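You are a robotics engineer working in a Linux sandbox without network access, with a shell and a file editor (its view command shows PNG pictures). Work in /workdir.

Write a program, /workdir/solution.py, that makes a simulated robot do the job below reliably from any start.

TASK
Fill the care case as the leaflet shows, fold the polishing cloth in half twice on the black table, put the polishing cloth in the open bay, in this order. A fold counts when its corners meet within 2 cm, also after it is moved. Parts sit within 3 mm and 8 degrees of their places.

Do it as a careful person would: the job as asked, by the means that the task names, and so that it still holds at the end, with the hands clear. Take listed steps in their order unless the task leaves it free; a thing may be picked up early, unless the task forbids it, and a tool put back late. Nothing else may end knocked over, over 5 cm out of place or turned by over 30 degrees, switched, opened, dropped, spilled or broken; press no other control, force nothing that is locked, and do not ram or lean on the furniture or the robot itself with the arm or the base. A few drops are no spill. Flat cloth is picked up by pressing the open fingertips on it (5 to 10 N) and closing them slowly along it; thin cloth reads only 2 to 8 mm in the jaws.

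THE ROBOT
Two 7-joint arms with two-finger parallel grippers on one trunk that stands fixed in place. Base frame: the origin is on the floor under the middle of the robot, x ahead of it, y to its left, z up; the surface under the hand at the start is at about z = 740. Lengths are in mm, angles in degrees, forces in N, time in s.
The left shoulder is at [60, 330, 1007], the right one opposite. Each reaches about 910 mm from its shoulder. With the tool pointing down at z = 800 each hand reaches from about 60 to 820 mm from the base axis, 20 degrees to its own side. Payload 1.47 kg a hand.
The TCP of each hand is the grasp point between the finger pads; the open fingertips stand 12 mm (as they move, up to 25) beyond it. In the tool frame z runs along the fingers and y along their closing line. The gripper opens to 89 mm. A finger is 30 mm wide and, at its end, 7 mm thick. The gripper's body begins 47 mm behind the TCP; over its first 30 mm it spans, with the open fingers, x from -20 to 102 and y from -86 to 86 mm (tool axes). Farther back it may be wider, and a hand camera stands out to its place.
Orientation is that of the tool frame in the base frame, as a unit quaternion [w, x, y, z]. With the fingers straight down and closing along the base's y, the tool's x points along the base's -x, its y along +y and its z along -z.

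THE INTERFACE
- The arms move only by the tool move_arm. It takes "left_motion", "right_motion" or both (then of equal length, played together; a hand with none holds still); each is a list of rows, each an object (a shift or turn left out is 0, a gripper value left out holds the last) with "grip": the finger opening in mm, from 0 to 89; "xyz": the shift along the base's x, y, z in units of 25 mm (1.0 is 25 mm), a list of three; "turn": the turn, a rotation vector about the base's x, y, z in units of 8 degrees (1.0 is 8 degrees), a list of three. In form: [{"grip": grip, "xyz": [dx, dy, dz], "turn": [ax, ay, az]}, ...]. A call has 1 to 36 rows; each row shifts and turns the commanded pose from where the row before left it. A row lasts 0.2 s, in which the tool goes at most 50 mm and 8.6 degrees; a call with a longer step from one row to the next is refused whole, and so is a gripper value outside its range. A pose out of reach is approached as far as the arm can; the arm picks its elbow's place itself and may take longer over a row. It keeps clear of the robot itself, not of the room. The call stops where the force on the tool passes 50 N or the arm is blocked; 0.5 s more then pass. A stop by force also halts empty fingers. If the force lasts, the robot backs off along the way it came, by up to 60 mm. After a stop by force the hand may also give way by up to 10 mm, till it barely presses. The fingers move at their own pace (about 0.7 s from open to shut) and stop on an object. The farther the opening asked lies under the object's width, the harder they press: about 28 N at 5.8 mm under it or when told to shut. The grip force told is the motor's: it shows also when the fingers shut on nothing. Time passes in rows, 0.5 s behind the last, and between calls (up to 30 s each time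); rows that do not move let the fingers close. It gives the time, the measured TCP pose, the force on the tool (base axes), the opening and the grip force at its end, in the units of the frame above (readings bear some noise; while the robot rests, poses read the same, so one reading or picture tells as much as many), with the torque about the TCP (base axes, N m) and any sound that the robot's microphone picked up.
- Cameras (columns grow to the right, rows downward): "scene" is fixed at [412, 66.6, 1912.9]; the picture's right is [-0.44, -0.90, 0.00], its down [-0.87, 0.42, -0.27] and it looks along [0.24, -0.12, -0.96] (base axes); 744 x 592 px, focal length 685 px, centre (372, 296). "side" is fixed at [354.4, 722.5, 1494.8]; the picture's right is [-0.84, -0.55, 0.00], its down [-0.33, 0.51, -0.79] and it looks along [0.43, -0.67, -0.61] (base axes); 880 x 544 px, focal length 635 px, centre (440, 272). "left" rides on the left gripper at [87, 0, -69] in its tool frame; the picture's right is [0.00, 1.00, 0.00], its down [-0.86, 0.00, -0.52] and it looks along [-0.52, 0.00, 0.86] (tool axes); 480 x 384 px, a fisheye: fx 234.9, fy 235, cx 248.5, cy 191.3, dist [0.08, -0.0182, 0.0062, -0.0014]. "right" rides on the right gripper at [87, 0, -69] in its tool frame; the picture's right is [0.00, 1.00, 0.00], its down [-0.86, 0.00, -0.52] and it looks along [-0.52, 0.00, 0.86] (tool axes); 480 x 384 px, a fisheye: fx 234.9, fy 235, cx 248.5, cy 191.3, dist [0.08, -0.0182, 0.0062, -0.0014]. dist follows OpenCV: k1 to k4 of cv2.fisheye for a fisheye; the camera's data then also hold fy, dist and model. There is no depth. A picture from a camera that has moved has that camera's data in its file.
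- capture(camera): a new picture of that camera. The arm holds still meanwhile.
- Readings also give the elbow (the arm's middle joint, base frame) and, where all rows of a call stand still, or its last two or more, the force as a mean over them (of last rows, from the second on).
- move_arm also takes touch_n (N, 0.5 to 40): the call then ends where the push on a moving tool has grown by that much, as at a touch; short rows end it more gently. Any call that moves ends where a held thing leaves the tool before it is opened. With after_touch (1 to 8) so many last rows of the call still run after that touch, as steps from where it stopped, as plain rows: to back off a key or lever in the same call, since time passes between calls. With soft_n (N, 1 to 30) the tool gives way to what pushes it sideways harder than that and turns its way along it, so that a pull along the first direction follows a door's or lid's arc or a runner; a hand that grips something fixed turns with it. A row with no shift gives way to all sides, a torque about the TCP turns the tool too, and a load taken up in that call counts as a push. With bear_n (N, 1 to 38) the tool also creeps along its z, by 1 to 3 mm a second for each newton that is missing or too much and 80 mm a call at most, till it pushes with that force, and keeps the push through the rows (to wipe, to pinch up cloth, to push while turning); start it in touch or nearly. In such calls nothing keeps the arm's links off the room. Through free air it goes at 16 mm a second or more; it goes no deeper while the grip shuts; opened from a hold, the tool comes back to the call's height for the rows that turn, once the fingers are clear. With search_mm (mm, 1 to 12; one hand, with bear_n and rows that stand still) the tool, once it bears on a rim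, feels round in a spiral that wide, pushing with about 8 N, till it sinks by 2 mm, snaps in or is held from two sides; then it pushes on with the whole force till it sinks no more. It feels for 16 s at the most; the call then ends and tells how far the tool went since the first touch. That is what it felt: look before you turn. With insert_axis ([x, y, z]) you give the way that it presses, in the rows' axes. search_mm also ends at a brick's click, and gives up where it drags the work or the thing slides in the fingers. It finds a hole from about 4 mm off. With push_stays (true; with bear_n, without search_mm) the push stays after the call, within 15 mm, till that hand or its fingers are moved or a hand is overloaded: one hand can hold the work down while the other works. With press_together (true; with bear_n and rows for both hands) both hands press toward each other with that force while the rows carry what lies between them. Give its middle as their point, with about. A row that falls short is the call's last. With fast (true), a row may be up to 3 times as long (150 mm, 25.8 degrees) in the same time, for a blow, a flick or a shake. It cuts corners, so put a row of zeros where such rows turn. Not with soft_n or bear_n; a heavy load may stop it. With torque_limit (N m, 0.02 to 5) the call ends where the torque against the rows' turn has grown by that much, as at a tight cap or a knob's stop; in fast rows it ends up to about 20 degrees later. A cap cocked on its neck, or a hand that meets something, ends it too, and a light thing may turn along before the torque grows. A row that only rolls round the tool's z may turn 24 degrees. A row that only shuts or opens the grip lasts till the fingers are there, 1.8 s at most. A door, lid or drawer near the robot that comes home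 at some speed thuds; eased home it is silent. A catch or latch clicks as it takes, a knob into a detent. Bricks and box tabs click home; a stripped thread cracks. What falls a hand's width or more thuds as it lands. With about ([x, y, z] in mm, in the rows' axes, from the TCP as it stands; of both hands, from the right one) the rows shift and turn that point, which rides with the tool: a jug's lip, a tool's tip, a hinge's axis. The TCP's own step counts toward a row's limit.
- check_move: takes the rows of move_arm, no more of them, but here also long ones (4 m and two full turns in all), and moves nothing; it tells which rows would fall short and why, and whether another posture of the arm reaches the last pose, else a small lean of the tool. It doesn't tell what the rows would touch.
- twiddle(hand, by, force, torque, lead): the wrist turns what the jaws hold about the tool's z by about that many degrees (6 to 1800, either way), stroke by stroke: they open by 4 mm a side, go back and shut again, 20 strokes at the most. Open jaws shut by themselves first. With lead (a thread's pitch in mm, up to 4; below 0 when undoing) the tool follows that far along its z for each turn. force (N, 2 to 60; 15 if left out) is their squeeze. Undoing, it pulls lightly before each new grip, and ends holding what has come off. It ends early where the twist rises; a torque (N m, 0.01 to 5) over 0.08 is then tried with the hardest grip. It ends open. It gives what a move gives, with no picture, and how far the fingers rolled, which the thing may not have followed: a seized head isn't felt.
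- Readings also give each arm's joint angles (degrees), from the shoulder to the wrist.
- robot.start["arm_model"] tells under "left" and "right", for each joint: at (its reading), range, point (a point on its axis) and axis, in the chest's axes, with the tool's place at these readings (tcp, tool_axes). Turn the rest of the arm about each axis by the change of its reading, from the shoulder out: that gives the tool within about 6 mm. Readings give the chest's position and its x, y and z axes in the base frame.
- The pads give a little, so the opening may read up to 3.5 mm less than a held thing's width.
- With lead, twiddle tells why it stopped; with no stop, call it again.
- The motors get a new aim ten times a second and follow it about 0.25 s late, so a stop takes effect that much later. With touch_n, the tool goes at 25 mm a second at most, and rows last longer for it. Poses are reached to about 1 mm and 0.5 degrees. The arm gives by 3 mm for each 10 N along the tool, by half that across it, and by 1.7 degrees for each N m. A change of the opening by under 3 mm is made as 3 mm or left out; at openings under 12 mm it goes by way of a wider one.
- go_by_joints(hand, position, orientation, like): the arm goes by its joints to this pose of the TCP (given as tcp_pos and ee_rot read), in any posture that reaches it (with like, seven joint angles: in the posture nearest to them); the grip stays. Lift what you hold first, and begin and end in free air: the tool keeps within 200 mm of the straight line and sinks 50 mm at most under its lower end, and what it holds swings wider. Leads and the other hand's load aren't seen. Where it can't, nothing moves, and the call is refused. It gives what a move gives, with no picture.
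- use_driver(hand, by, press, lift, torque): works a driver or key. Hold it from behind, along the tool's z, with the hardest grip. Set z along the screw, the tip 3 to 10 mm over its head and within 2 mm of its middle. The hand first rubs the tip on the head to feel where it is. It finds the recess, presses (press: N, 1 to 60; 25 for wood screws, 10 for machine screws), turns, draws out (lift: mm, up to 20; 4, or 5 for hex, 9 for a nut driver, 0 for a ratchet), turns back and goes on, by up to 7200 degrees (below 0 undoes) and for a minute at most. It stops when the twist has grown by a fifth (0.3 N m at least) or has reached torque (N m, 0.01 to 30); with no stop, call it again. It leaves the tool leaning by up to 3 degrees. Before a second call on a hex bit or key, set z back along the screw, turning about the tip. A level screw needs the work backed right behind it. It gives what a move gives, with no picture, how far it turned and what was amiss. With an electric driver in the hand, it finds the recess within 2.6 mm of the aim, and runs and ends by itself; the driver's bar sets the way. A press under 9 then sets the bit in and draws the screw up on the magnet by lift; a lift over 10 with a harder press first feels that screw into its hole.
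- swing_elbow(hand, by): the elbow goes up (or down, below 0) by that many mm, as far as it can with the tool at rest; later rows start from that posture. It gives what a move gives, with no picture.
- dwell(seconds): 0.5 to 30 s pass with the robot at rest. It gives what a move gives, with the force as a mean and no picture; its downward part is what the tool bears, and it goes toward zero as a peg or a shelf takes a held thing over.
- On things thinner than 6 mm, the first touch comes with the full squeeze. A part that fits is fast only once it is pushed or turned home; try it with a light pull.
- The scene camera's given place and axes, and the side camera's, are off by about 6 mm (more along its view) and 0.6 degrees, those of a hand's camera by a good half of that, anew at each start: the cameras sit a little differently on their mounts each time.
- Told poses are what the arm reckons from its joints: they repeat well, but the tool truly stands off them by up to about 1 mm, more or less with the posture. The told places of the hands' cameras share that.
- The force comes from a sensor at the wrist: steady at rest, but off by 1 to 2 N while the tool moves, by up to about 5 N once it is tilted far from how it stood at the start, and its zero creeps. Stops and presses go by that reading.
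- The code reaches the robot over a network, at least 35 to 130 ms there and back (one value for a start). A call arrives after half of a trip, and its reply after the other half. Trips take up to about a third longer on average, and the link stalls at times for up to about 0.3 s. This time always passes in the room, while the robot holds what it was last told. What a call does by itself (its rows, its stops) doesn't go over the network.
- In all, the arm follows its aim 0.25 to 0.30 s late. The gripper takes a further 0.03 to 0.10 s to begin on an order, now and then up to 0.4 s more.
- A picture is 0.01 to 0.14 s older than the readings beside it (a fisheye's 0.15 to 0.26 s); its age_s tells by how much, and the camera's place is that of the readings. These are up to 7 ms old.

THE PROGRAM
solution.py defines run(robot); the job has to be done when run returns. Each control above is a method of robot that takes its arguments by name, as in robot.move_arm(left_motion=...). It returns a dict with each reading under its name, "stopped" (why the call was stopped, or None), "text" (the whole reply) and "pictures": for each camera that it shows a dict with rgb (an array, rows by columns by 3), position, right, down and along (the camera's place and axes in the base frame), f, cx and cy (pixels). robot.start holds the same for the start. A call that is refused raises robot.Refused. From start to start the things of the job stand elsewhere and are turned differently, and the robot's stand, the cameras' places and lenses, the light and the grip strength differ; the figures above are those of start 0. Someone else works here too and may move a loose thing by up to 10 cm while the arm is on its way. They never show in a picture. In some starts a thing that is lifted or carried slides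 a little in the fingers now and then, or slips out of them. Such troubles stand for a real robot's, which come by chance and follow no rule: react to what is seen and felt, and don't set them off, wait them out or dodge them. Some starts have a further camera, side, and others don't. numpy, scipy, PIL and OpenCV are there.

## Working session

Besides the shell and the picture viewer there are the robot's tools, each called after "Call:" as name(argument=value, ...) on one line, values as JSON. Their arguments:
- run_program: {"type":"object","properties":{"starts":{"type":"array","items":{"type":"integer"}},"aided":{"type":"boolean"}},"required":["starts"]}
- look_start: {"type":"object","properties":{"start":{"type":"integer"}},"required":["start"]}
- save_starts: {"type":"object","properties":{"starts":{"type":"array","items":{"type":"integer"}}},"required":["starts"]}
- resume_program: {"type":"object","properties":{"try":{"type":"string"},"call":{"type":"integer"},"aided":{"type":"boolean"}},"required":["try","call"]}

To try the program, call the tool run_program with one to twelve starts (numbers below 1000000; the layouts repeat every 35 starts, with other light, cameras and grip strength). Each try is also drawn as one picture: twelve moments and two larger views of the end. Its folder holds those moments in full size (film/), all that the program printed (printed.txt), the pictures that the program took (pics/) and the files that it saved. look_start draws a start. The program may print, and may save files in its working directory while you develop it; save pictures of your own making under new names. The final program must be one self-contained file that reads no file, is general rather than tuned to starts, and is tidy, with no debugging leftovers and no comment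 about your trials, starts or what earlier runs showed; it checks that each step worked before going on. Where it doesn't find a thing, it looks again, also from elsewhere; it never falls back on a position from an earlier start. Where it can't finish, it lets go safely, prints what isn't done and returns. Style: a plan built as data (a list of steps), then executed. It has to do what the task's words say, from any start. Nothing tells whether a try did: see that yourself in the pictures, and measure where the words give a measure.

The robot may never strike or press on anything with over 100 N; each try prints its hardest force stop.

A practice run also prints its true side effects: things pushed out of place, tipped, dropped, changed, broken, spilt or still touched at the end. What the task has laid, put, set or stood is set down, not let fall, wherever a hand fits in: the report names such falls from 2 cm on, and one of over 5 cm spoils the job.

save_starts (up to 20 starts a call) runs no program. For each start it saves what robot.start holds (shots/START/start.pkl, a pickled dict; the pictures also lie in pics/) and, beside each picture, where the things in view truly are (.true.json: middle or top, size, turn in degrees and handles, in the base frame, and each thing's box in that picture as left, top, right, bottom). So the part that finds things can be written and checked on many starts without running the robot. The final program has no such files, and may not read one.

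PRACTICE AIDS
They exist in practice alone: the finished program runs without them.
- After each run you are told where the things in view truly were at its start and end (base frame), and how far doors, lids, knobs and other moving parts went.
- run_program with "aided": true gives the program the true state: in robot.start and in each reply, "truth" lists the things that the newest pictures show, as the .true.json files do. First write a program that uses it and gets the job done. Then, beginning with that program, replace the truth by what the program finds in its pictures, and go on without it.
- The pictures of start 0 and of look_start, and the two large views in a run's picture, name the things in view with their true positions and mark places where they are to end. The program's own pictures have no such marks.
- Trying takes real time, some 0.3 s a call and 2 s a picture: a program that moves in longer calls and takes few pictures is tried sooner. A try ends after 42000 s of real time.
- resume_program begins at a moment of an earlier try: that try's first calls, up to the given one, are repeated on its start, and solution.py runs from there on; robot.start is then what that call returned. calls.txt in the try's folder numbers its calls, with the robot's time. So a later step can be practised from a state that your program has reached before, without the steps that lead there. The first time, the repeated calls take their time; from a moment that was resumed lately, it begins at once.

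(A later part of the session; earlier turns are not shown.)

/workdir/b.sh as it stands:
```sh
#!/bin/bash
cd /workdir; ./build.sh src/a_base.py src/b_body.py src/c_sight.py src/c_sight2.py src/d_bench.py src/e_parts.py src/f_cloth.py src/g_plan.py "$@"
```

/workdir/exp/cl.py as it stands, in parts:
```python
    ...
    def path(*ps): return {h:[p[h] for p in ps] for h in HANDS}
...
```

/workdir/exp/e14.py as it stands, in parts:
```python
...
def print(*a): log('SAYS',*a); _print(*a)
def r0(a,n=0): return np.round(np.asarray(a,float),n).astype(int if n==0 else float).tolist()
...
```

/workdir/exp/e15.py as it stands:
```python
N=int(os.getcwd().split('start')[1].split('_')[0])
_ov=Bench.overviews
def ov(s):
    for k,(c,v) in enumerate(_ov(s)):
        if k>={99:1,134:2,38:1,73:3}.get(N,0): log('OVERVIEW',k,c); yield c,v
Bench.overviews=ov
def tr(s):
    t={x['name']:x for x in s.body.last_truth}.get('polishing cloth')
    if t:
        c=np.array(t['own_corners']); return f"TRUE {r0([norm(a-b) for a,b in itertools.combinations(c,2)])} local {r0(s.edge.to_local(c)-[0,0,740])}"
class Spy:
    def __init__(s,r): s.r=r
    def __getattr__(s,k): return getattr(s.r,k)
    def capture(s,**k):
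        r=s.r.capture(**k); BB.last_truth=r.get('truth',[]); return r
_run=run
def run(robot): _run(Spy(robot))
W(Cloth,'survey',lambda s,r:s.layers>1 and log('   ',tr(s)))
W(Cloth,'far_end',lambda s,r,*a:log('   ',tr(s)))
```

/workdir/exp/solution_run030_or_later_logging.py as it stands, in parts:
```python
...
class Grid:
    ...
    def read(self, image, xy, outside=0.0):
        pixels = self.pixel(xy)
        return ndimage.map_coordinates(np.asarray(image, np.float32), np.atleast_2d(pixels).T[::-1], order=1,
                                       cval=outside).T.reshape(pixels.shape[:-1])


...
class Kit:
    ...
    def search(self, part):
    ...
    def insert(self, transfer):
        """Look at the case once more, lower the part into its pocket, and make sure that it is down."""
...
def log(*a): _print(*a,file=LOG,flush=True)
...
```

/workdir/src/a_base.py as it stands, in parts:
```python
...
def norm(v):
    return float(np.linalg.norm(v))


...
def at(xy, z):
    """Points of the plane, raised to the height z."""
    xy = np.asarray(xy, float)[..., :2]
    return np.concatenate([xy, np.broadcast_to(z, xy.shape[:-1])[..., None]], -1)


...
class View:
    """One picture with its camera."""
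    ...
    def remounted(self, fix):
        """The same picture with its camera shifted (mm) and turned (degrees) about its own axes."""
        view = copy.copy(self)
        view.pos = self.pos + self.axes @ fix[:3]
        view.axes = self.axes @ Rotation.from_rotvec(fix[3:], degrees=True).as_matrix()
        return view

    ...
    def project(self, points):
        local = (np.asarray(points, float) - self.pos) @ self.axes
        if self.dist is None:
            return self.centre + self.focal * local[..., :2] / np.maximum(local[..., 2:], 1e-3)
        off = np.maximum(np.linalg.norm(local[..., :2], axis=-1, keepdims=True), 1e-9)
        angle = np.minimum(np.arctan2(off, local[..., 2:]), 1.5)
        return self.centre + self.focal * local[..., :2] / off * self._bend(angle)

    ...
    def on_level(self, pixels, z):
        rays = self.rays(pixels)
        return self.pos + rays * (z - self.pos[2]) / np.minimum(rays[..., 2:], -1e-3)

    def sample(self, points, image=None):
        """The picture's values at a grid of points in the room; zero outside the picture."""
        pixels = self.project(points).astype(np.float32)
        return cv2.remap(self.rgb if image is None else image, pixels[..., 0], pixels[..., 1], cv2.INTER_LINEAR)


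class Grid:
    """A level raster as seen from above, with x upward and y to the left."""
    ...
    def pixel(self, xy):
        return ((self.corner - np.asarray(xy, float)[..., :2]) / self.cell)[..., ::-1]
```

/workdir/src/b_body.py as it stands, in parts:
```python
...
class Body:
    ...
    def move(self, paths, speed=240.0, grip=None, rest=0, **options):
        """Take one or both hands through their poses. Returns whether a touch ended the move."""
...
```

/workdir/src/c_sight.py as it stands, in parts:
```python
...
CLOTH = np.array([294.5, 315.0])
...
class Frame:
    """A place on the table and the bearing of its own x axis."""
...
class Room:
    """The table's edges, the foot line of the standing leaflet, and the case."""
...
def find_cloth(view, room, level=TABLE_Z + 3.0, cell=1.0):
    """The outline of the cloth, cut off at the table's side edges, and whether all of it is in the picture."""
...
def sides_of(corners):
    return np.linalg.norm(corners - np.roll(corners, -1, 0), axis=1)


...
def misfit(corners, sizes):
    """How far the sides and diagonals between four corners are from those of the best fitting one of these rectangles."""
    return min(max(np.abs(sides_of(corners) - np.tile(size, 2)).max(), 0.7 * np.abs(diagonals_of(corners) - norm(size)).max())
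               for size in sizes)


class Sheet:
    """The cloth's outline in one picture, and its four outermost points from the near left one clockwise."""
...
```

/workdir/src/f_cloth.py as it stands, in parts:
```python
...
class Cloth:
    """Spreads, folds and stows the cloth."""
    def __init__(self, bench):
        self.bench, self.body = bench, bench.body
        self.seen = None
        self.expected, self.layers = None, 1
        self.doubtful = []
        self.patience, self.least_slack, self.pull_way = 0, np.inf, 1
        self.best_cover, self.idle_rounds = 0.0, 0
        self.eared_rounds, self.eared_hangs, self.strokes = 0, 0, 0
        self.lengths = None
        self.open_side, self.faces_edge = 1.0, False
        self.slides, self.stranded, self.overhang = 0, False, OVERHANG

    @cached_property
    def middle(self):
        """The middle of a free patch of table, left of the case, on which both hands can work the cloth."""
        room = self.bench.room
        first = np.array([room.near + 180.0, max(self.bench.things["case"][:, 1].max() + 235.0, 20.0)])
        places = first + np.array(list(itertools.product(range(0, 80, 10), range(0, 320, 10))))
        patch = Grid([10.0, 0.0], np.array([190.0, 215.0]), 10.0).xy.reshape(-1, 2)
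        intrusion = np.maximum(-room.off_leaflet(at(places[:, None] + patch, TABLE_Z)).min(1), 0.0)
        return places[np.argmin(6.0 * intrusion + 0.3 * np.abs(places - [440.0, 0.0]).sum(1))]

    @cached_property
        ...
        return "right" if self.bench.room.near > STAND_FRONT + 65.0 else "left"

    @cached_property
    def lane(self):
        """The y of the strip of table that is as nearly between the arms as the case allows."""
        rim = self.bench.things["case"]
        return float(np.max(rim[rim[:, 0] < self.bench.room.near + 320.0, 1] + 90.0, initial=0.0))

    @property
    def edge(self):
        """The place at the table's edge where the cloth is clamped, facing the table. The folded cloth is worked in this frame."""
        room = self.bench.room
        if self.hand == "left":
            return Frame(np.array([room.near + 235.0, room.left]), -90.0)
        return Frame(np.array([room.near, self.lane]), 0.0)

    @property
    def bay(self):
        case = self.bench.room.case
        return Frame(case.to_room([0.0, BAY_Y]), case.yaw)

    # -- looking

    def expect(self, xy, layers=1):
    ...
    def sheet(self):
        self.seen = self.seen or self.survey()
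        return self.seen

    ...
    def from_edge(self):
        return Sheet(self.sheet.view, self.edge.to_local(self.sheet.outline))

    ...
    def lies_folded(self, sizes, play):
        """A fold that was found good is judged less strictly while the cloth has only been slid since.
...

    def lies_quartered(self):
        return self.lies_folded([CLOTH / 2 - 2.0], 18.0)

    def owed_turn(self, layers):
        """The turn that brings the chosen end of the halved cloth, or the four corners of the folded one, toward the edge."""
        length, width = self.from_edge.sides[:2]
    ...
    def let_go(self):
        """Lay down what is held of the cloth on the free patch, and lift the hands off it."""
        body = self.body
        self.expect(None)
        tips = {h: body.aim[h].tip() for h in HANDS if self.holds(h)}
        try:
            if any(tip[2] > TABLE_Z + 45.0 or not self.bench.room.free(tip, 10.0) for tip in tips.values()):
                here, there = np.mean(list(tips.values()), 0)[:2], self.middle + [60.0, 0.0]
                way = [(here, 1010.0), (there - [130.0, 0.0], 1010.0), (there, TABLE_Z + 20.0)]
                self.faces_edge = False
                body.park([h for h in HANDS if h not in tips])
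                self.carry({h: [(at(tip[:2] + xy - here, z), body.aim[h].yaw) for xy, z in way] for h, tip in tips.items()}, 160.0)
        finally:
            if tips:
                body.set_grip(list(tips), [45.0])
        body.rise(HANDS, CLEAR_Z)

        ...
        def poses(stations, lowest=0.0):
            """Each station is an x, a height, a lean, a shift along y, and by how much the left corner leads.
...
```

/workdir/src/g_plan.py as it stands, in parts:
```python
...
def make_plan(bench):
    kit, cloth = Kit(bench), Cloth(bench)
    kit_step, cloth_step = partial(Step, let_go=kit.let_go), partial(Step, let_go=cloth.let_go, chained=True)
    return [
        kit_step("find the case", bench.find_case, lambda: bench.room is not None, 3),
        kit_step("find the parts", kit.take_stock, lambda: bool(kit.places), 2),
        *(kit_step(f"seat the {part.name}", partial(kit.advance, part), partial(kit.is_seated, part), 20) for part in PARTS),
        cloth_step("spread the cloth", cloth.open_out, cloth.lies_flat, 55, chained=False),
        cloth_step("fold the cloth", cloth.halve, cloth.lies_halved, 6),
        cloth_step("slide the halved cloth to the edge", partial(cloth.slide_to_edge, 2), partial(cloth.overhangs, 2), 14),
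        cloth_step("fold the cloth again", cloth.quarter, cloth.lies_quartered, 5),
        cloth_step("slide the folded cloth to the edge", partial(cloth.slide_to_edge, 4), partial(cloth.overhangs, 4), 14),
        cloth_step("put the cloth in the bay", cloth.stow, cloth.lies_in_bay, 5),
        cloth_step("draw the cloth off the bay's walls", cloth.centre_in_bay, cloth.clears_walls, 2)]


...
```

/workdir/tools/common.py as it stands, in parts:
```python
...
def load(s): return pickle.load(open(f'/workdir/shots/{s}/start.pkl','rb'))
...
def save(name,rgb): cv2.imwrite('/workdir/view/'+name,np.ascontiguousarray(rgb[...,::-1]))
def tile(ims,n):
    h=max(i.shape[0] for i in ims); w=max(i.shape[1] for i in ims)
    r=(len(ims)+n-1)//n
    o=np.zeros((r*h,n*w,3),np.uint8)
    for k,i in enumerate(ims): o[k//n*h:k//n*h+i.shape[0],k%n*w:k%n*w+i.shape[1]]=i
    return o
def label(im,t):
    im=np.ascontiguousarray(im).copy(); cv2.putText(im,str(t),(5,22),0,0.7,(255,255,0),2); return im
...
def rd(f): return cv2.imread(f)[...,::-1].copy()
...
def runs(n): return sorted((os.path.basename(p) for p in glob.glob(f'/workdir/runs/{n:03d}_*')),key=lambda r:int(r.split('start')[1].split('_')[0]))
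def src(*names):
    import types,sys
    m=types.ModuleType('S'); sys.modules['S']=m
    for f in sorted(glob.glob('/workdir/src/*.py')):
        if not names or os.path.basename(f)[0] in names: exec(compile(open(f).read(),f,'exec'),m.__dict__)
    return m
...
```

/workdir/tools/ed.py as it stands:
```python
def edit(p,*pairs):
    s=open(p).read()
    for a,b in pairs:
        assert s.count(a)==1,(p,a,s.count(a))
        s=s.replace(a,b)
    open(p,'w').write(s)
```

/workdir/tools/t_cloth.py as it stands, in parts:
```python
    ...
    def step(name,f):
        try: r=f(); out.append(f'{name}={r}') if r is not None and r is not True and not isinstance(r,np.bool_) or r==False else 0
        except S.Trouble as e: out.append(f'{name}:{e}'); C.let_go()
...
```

View /workdir/view/a.png

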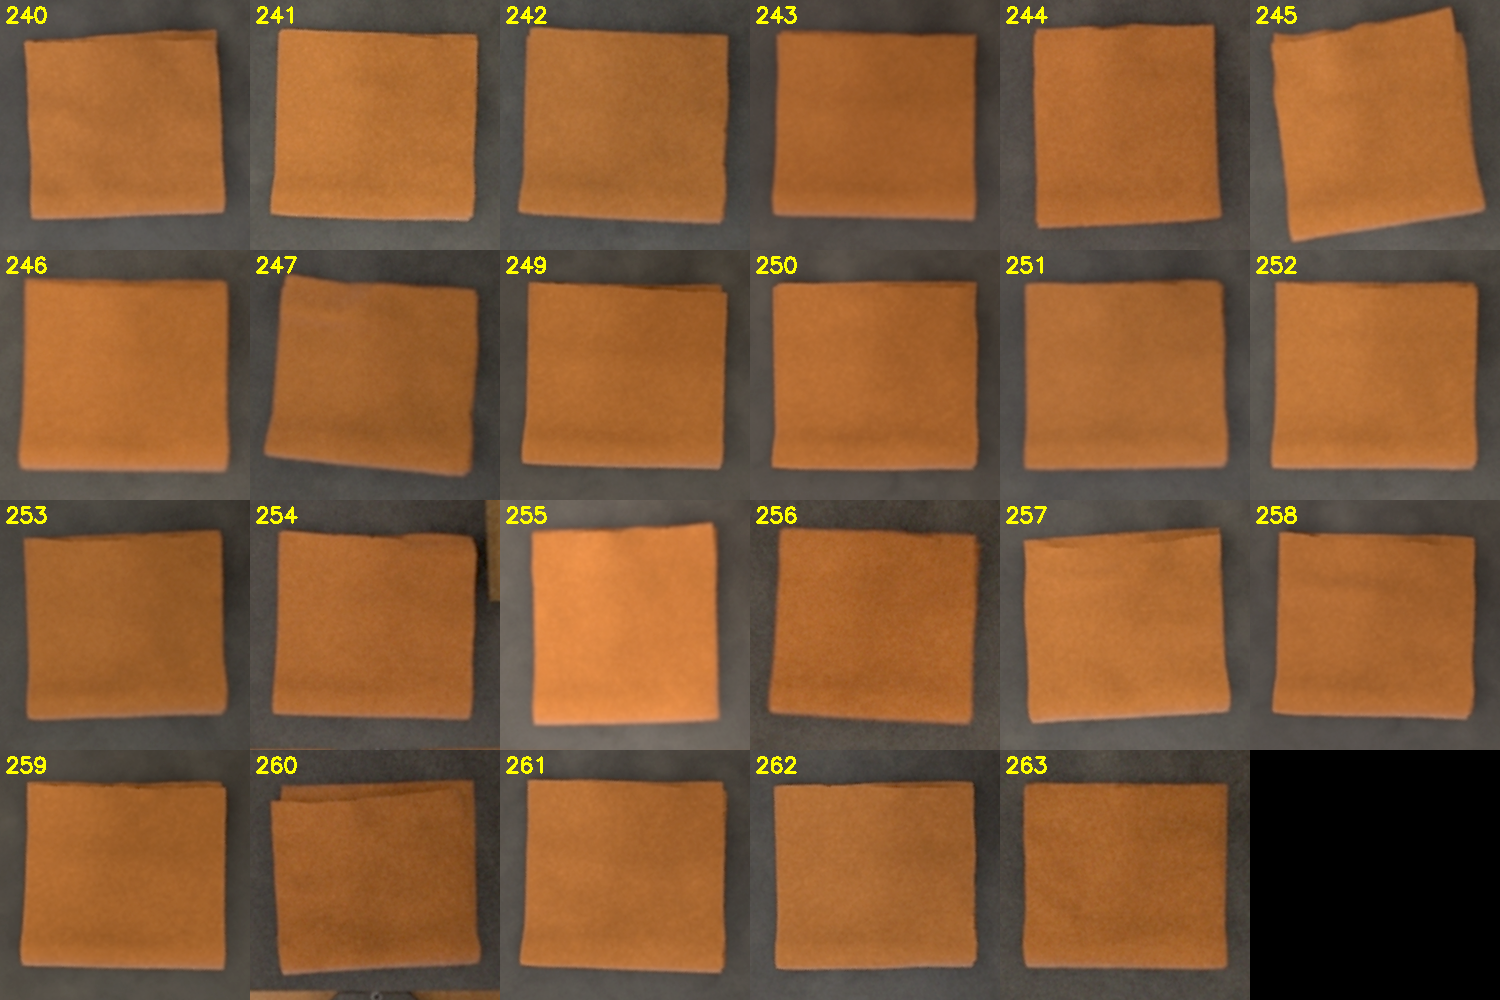

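```bash
cd /workdir; cat > tools/v38.py <<'E'
import sys; sys.path.insert(0,'tools')
from common import *
import itertools,re
S=src('a','b','c')
ims=[]
for n in (33,35):
  for run in runs(n):
    L=open(f'runs/{run}/log.txt').read().split('\n')
    ks=[]
    for i,l in enumerate(L):
        if l.startswith('DID fold the cloth again'):
            m=next((re.search(r'pic (\d+)',x) for x in L[i:i+30] if x.startswith('SEEN 4')),None)
            if m: ks.append(int(m.group(1)))
    allf=sorted(glob.glob(f'runs/{run}/obs/*.pkl'))
    last=None
    for f in allf[::-1]:
        o=pickle.load(open(f,'rb')); T={t['name']:t for t in o['truth']}
        if 'polishing cloth' in T: last=np.array(T['polishing cloth']['own_corners']); break
    sp=lambda c:max(np.linalg.norm(a-b) for a,b in itertools.combinations(np.array(c),2))
    for k in ks:
        o=pickle.load(open(f'runs/{run}/obs/{k:03d}.pkl','rb')); o['pic']['rgb']=rd(f'runs/{run}/pics/'+o['file'])
        T={t['name']:t for t in o['truth']}
        v=S.View(o['pic']).remounted(o['mount']); r=o['room']
        room=S.Room(r['near'],r['left']-1290,r['left'],None,S.Frame(*r['case']))
        ol,w=S.find_cloth(v,room,746.4); sh=S.Sheet(v,ol)
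        c=T['polishing cloth']['own_corners']
        g=S.Grid(sh.centre,100,0.8); im=v.sample(S.at(g.xy,746.4)); im=((im/255.)**.7*255).astype(np.uint8)
        for p in c: cv2.circle(im,tuple(g.pixel(v.on_level(v.project(p),746.4)).astype(int).tolist()),2,(0,255,255),1)
        ims.append(label(im,f"{run.split('start')[1]} {sp(c):.0f}>{sp(last):.0f}"))
        try: bl=np.round(np.linalg.norm(sh.vertices-sh.tips,axis=1)).astype(int); vs=np.round(S.sides_of(sh.vertices)).astype(int)
        except Exception: bl=vs=None
        print(run,k,'true %.0f end %.0f'%(sp(c),sp(last)),'tips',np.round(sh.sides).astype(int),'vert',vs,'cover %.3f'%sh.cover,'blunt',bl,'misfit %.0f'%S.misfit(sh.tips,[S.CLOTH/2-2,S.CLOTH[::-1]/2-2]))
save('a.png',tile(ims,6))
E
python tools/v38.py 2>&1 | tail -40
```

```text
033_start38 64 true 16 end 20 tips [149 147 145 159] vert [152 161 144 160] cover 0.256 blunt [2 9 5 2] misfit 8
033_start64 56 true 12 end 11 tips [146 153 143 155] vert [147 156 145 154] cover 0.245 blunt [3 3 3 4] misfit 2
033_start73 57 true 25 end 19 tips [129 155 150 157] vert [139 158 156 169] cover 0.255 blunt [ 0  9  3 12] misfit 16
033_start108 53 true 42 end 20 tips [153 146 157 159] vert [152 159 154 170] cover 0.269 blunt [ 1 10  6 10] misfit 11
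033_start134 59 true 10 end 22 tips [154 144 154 141] vert [157 148 155 145] cover 0.246 blunt [3 3 2 3] misfit 4
033_start143 55 true 23 end 19 tips [148 149 150 160] vert [147 167 150 159] cover 0.260 blunt [ 2 12  6  1] misfit 7
033_start169 52 true 11 end 28 tips [155 137 149 145] vert [158 147 155 145] cover 0.245 blunt [ 3 10  2  4] misfit 8
033_start169 67 true 19 end 28 tips [158 142 152 147] vert [159 140 154 147] cover 0.243 blunt [3 2 4 1] misfit 3
033_start204 52 true 17 end 20 tips [146 152 138 154] vert [146 155 144 154] cover 0.242 blunt [4 4 4 4] misfit 7
033_start239 55 true 12 end 23 tips [156 143 154 143] vert [157 147 154 145] cover 0.245 blunt [2 4 2 2] misfit 2
033_start274 62 true 16 end 30 tips [157 143 154 145] vert [158 146 157 145] cover 0.248 blunt [2 3 2 1] misfit 2
035_start309 72 true 21 end 25 tips [144 159 138 153] vert [148 162 150 153] cover 0.251 blunt [ 3  3  2 14] misfit 7
035_start318 55 true 7 end 7 tips [133 157 146 158] vert [143 161 148 166] cover 0.253 blunt [ 2  8  3 10] misfit 12
035_start344 74 true 25 end 20 tips [159 142 157 142] vert [157 145 160 145] cover 0.248 blunt [5 2 3 1] misfit 3
035_start353 53 true 34 end 59 tips [141 154 160 154] vert [147 154 164 158] cover 0.260 blunt [2 9 8 2] misfit 15
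035_start379 55 true 18 end 16 tips [154 148 154 144] vert [159 146 157 145] cover 0.248 blunt [1 4 3 1] misfit 3
035_start388 57 true 12 end 15 tips [141 150 143 161] vert [146 157 148 160] cover 0.250 blunt [2 5 4 6] misfit 6
035_start414 70 true 30 end 26 tips [144 164 134 155] vert [148 164 145 155] cover 0.251 blunt [1 3 9 2] misfit 12
035_start423 54 true 11 end 14 tips [144 156 145 156] vert [146 159 148 157] cover 0.250 blunt [3 1 2 2] misfit 1
035_start449 55 true 14 end 19 tips [156 148 155 145] vert [158 148 158 146] cover 0.250 blunt [2 2 2 2] misfit 3
035_start458 53 true 12 end 11 tips [142 154 143 156] vert [146 157 145 164] cover 0.250 blunt [3 2 2 9] misfit 3
035_start484 79 true 13 end 16 tips [157 144 156 142] vert [157 146 162 149] cover 0.254 blunt [3 1 6 4] misfit 3
035_start493 56 true 20 end 20 tips [148 146 147 161] vert [151 154 147 160] cover 0.251 blunt [2 6 3 3] misfit 9
```

View /workdir/view/a.png

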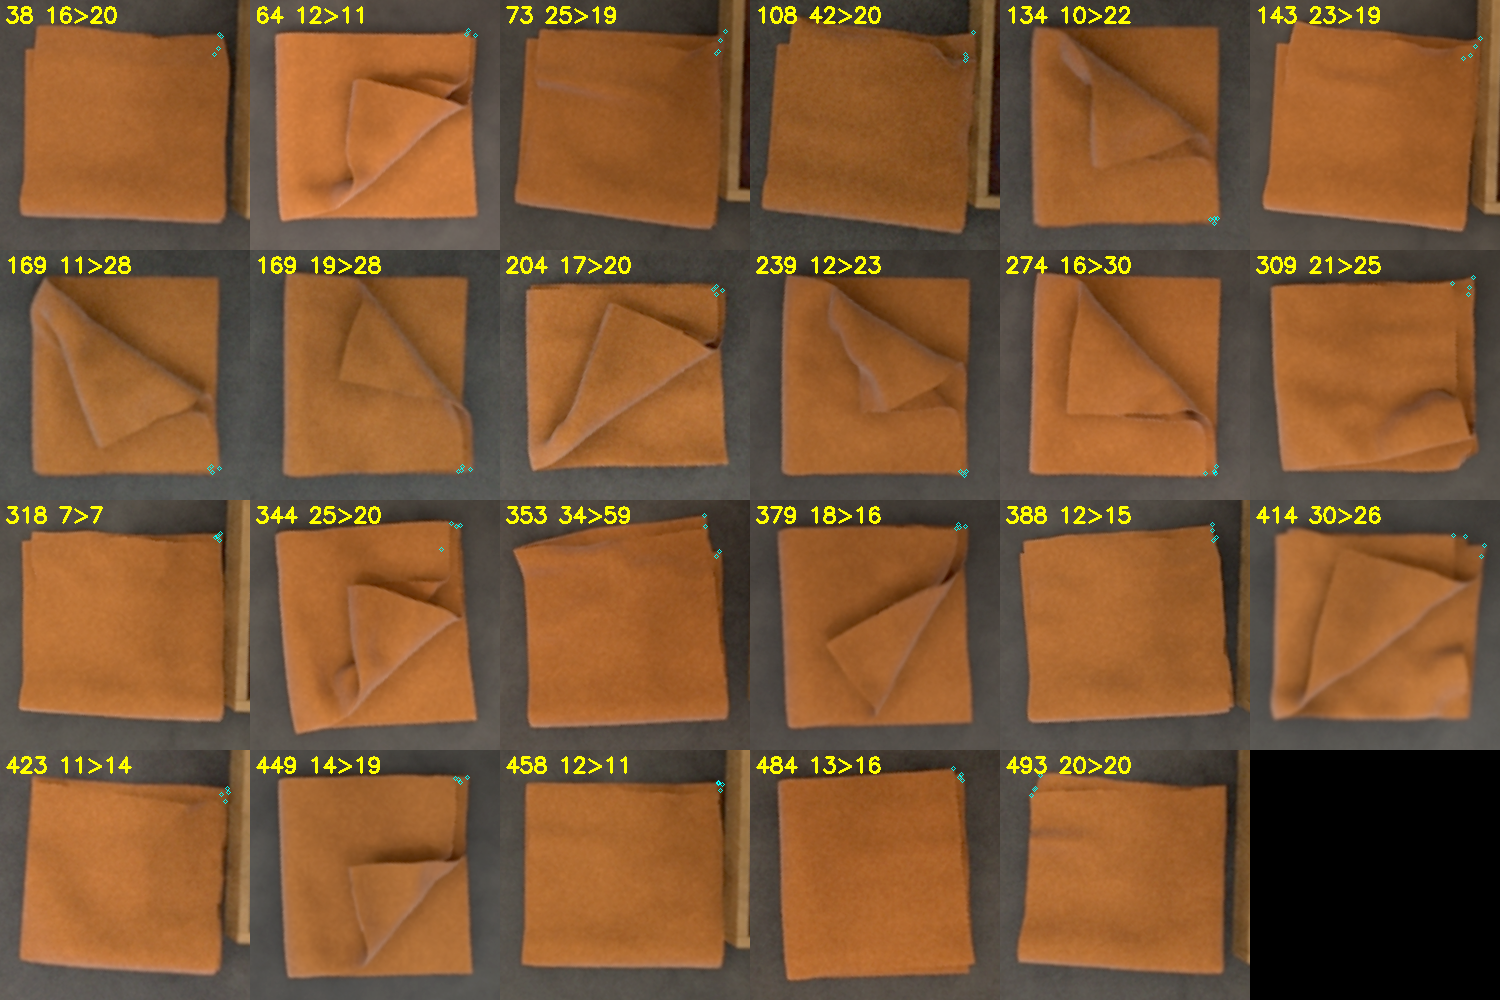

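```bash
cd /workdir; for d in runs/036_*; do echo $d $(stat -c %y $d/pics/$(ls $d/pics | head -1) | cut -c12-19) $(stat -c %y $d/film.png | cut -c12-19); done
for f in src/*.py; do cp $f exp/old13_$(basename $f); done
cat tools/ed.py
python - <<'E'
import sys; sys.path.insert(0,'tools')
from ed import edit
edit('src/c_sight.py',
('''    @cached_property
    def whole_tips(self):
''','''    @property
    def notches(self):
        """How far each tip falls short of its vertex, as it does where the layers of a fold are set off."""
        return np.linalg.norm(self.vertices - self.tips, axis=1)

    @cached_property
    def whole_tips(self):
'''))
edit('src/f_cloth.py',
('''        self.open_side, self.faces_edge = 1.0, False
''','''        self.open_side, self.faces_edge, self.second_folds = 1.0, False, 0
'''),
('''    def lies_quartered(self):
        return self.lies_folded([CLOTH / 2 - 2.0], 18.0)
''','''    def lies_quartered(self):
        """The first two times, a fresh fold is not accepted either if its halves end in a step."""
        is_fresh = not self.faces_edge and self.second_folds <= 2
        return self.lies_folded([CLOTH / 2 - 2.0], 18.0) and not (is_fresh and self.from_edge.notches[1:3].max() > 7.5)
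'''),
('''        self.faces_edge = False
        body.move(poses(arc, lowest), speed=80.0)
''','''        self.faces_edge, self.second_folds = False, self.second_folds + 1
        body.move(poses(arc, lowest), speed=80.0)
'''))
edit('src/g_plan.py',('cloth.lies_flat, 55,','cloth.lies_flat, 80,'),
('partial(cloth.overhangs, 2), 14)','partial(cloth.overhangs, 2), 20)'),
('cloth.lies_halved, 6)','cloth.lies_halved, 8)'),
('cloth.lies_quartered, 5)','cloth.lies_quartered, 6)'))
E
cat > exp/e17.py <<'E'
# experiment: reject the first second fold on ordinary layouts; wall-time cap
_lq=Cloth.lies_quartered
def lq(s):
    r=_lq(s)
    if s.second_folds and not s.faces_edge and s.sheet.cover<.35:
        try: log('QUARTERED',r,'fold',s.second_folds,'notches',r0(s.from_edge.notches))
        except Trouble as e: log('QUARTERED',r,e)
    return r and not (N%35!=3 and s.second_folds==1)
Cloth.lies_quartered=lq
_ex=execute
class Cap(BaseException): pass
_att2=attempt
def attempt(action,name,*rem):
    if time.time()-T0>6300: raise Cap()
    return _att2(action,name,*rem)
_run3=run
def run(robot):
    try: _run3(robot)
    except Cap: print('CAP')
E
./b.sh exp/e14.py exp/e15.py exp/e17.py; cat tools/dry.py | head -30; timeout 500 python tools/dry.py 8 2>&1 | tail -5
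```

```text
runs/036_start252 00:00:00 00:00:00
runs/036_start253 00:00:00 00:00:00
runs/036_start254 00:00:00 00:00:00
runs/036_start255 00:00:00 00:00:00
runs/036_start256 00:00:00 00:00:00
runs/036_start257 00:00:00 00:00:00
runs/036_start258 00:00:00 00:00:00
runs/036_start259 00:00:00 00:00:00
runs/036_start260 00:00:00 00:00:00
runs/036_start261 00:00:00 00:00:00
runs/036_start262 00:00:00 00:00:00
runs/036_start263 00:00:00 00:00:00
def edit(p,*pairs):
    s=open(p).read()
    for a,b in pairs:
        assert s.count(a)==1,(p,a,s.count(a))
        s=s.replace(a,b)
    open(p,'w').write(s)
# dry run of a built solution.py (with exp/lib.py exp/e13.py) on the mock, cloth steps only
from mock import *
import types, tempfile, itertools
for n in map(int,sys.argv[1:]):
    d=tempfile.mkdtemp()+f'/x_start{n}'; os.makedirs(d+'/pics'); os.chdir(d)
    for c in ('scene','left','right','side'): open(f'pics/0_{c}.png','w')
    S=types.ModuleType('S'); sys.modules['S']=S; exec(compile(open('/workdir/solution.py').read(),'src/sol','exec'),S.__dict__)
    def rect(c,h,yaw): return S.Frame(A(c,float),yaw).to_room(A([[-1,1],[1,1],[1,-1],[-1,-1]])*h)
    M,W0=bench(S,n); M.start['truth']=list(M.T.values())
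    def fc(s):
        s.room=W0.room; s.things=W0.things; M.bench=s; s.seated=list(S.PARTS); s.note_case(s.room.case)
    S.Bench.find_case=fc; S.Bench.check_case=lambda s:None; S.Kit.take_stock=lambda s:s.places.update(a=1)
    c=A(M.T['polishing cloth']['own_corners'])[:,:2]; m=A(M.T['polishing cloth']['centre'][:2])
    M.poly=A([c[2],c[2]+[-60,60],m+[30,130],m+[-40,130],c[3]+[55,55],c[3],c[3]+[70,-70],c[2]+[-60,-60]])
    def shape(poly,cs): M.poly=poly; M.T['polishing cloth']['own_corners']=S.at(cs,742).tolist(); M.T['polishing cloth']['centre']=[*poly.mean(0),742]
    def after(name,f):
        g=getattr(S.Cloth,name)
        def h(s,*a):
            r=g(s,*a); f(s,*a); return r
        h.__name__=name; setattr(S.Cloth,name,h)
    def flat(s,*a):
        p=rect(s.middle,S.CLOTH/2,2); k=os.environ.get('EAR'); q=p
        if k and s.eared_hangs<3: k=int(k); q=np.concatenate([p[:k],[p[k]+33*S.unit(p[k-1]-p[k]),p[k]+33*S.unit(p[(k+1)%4]-p[k])],p[k+1:]])
        shape(q,p)
    def halve(s):
        if os.environ.get('SIDE'): s.open_side=float(os.environ['SIDE']); s.faces_edge=s.hand=='right' or s.open_side>0
        p=rect(s.middle,S.CLOTH/[4,2]-1.5,2); shape(p,p[[1,1,2,2]])
    def slide(s,layers):
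        q=layers==4; p=rect(s.expected,S.CLOTH[::-1]/[4 if q else 2,4]-1.5,s.edge.yaw+(0 if s.edge.to_local(s.expected)[0]<(80 if q else 150) else 3)); shape(p,p[[1,1,1,1]] if q else p[[1,1,0,0]])
    def clamp(s,*a):
All done.
8 ['LANDINGS [(90.0, -180, 109, [19, 7]), (-90.0, -180, -71, [19, 7])]', 'SAYS All done.'] {'close@quarter': 1, 'close@unclamp': 1, 'close@park': 1}
```

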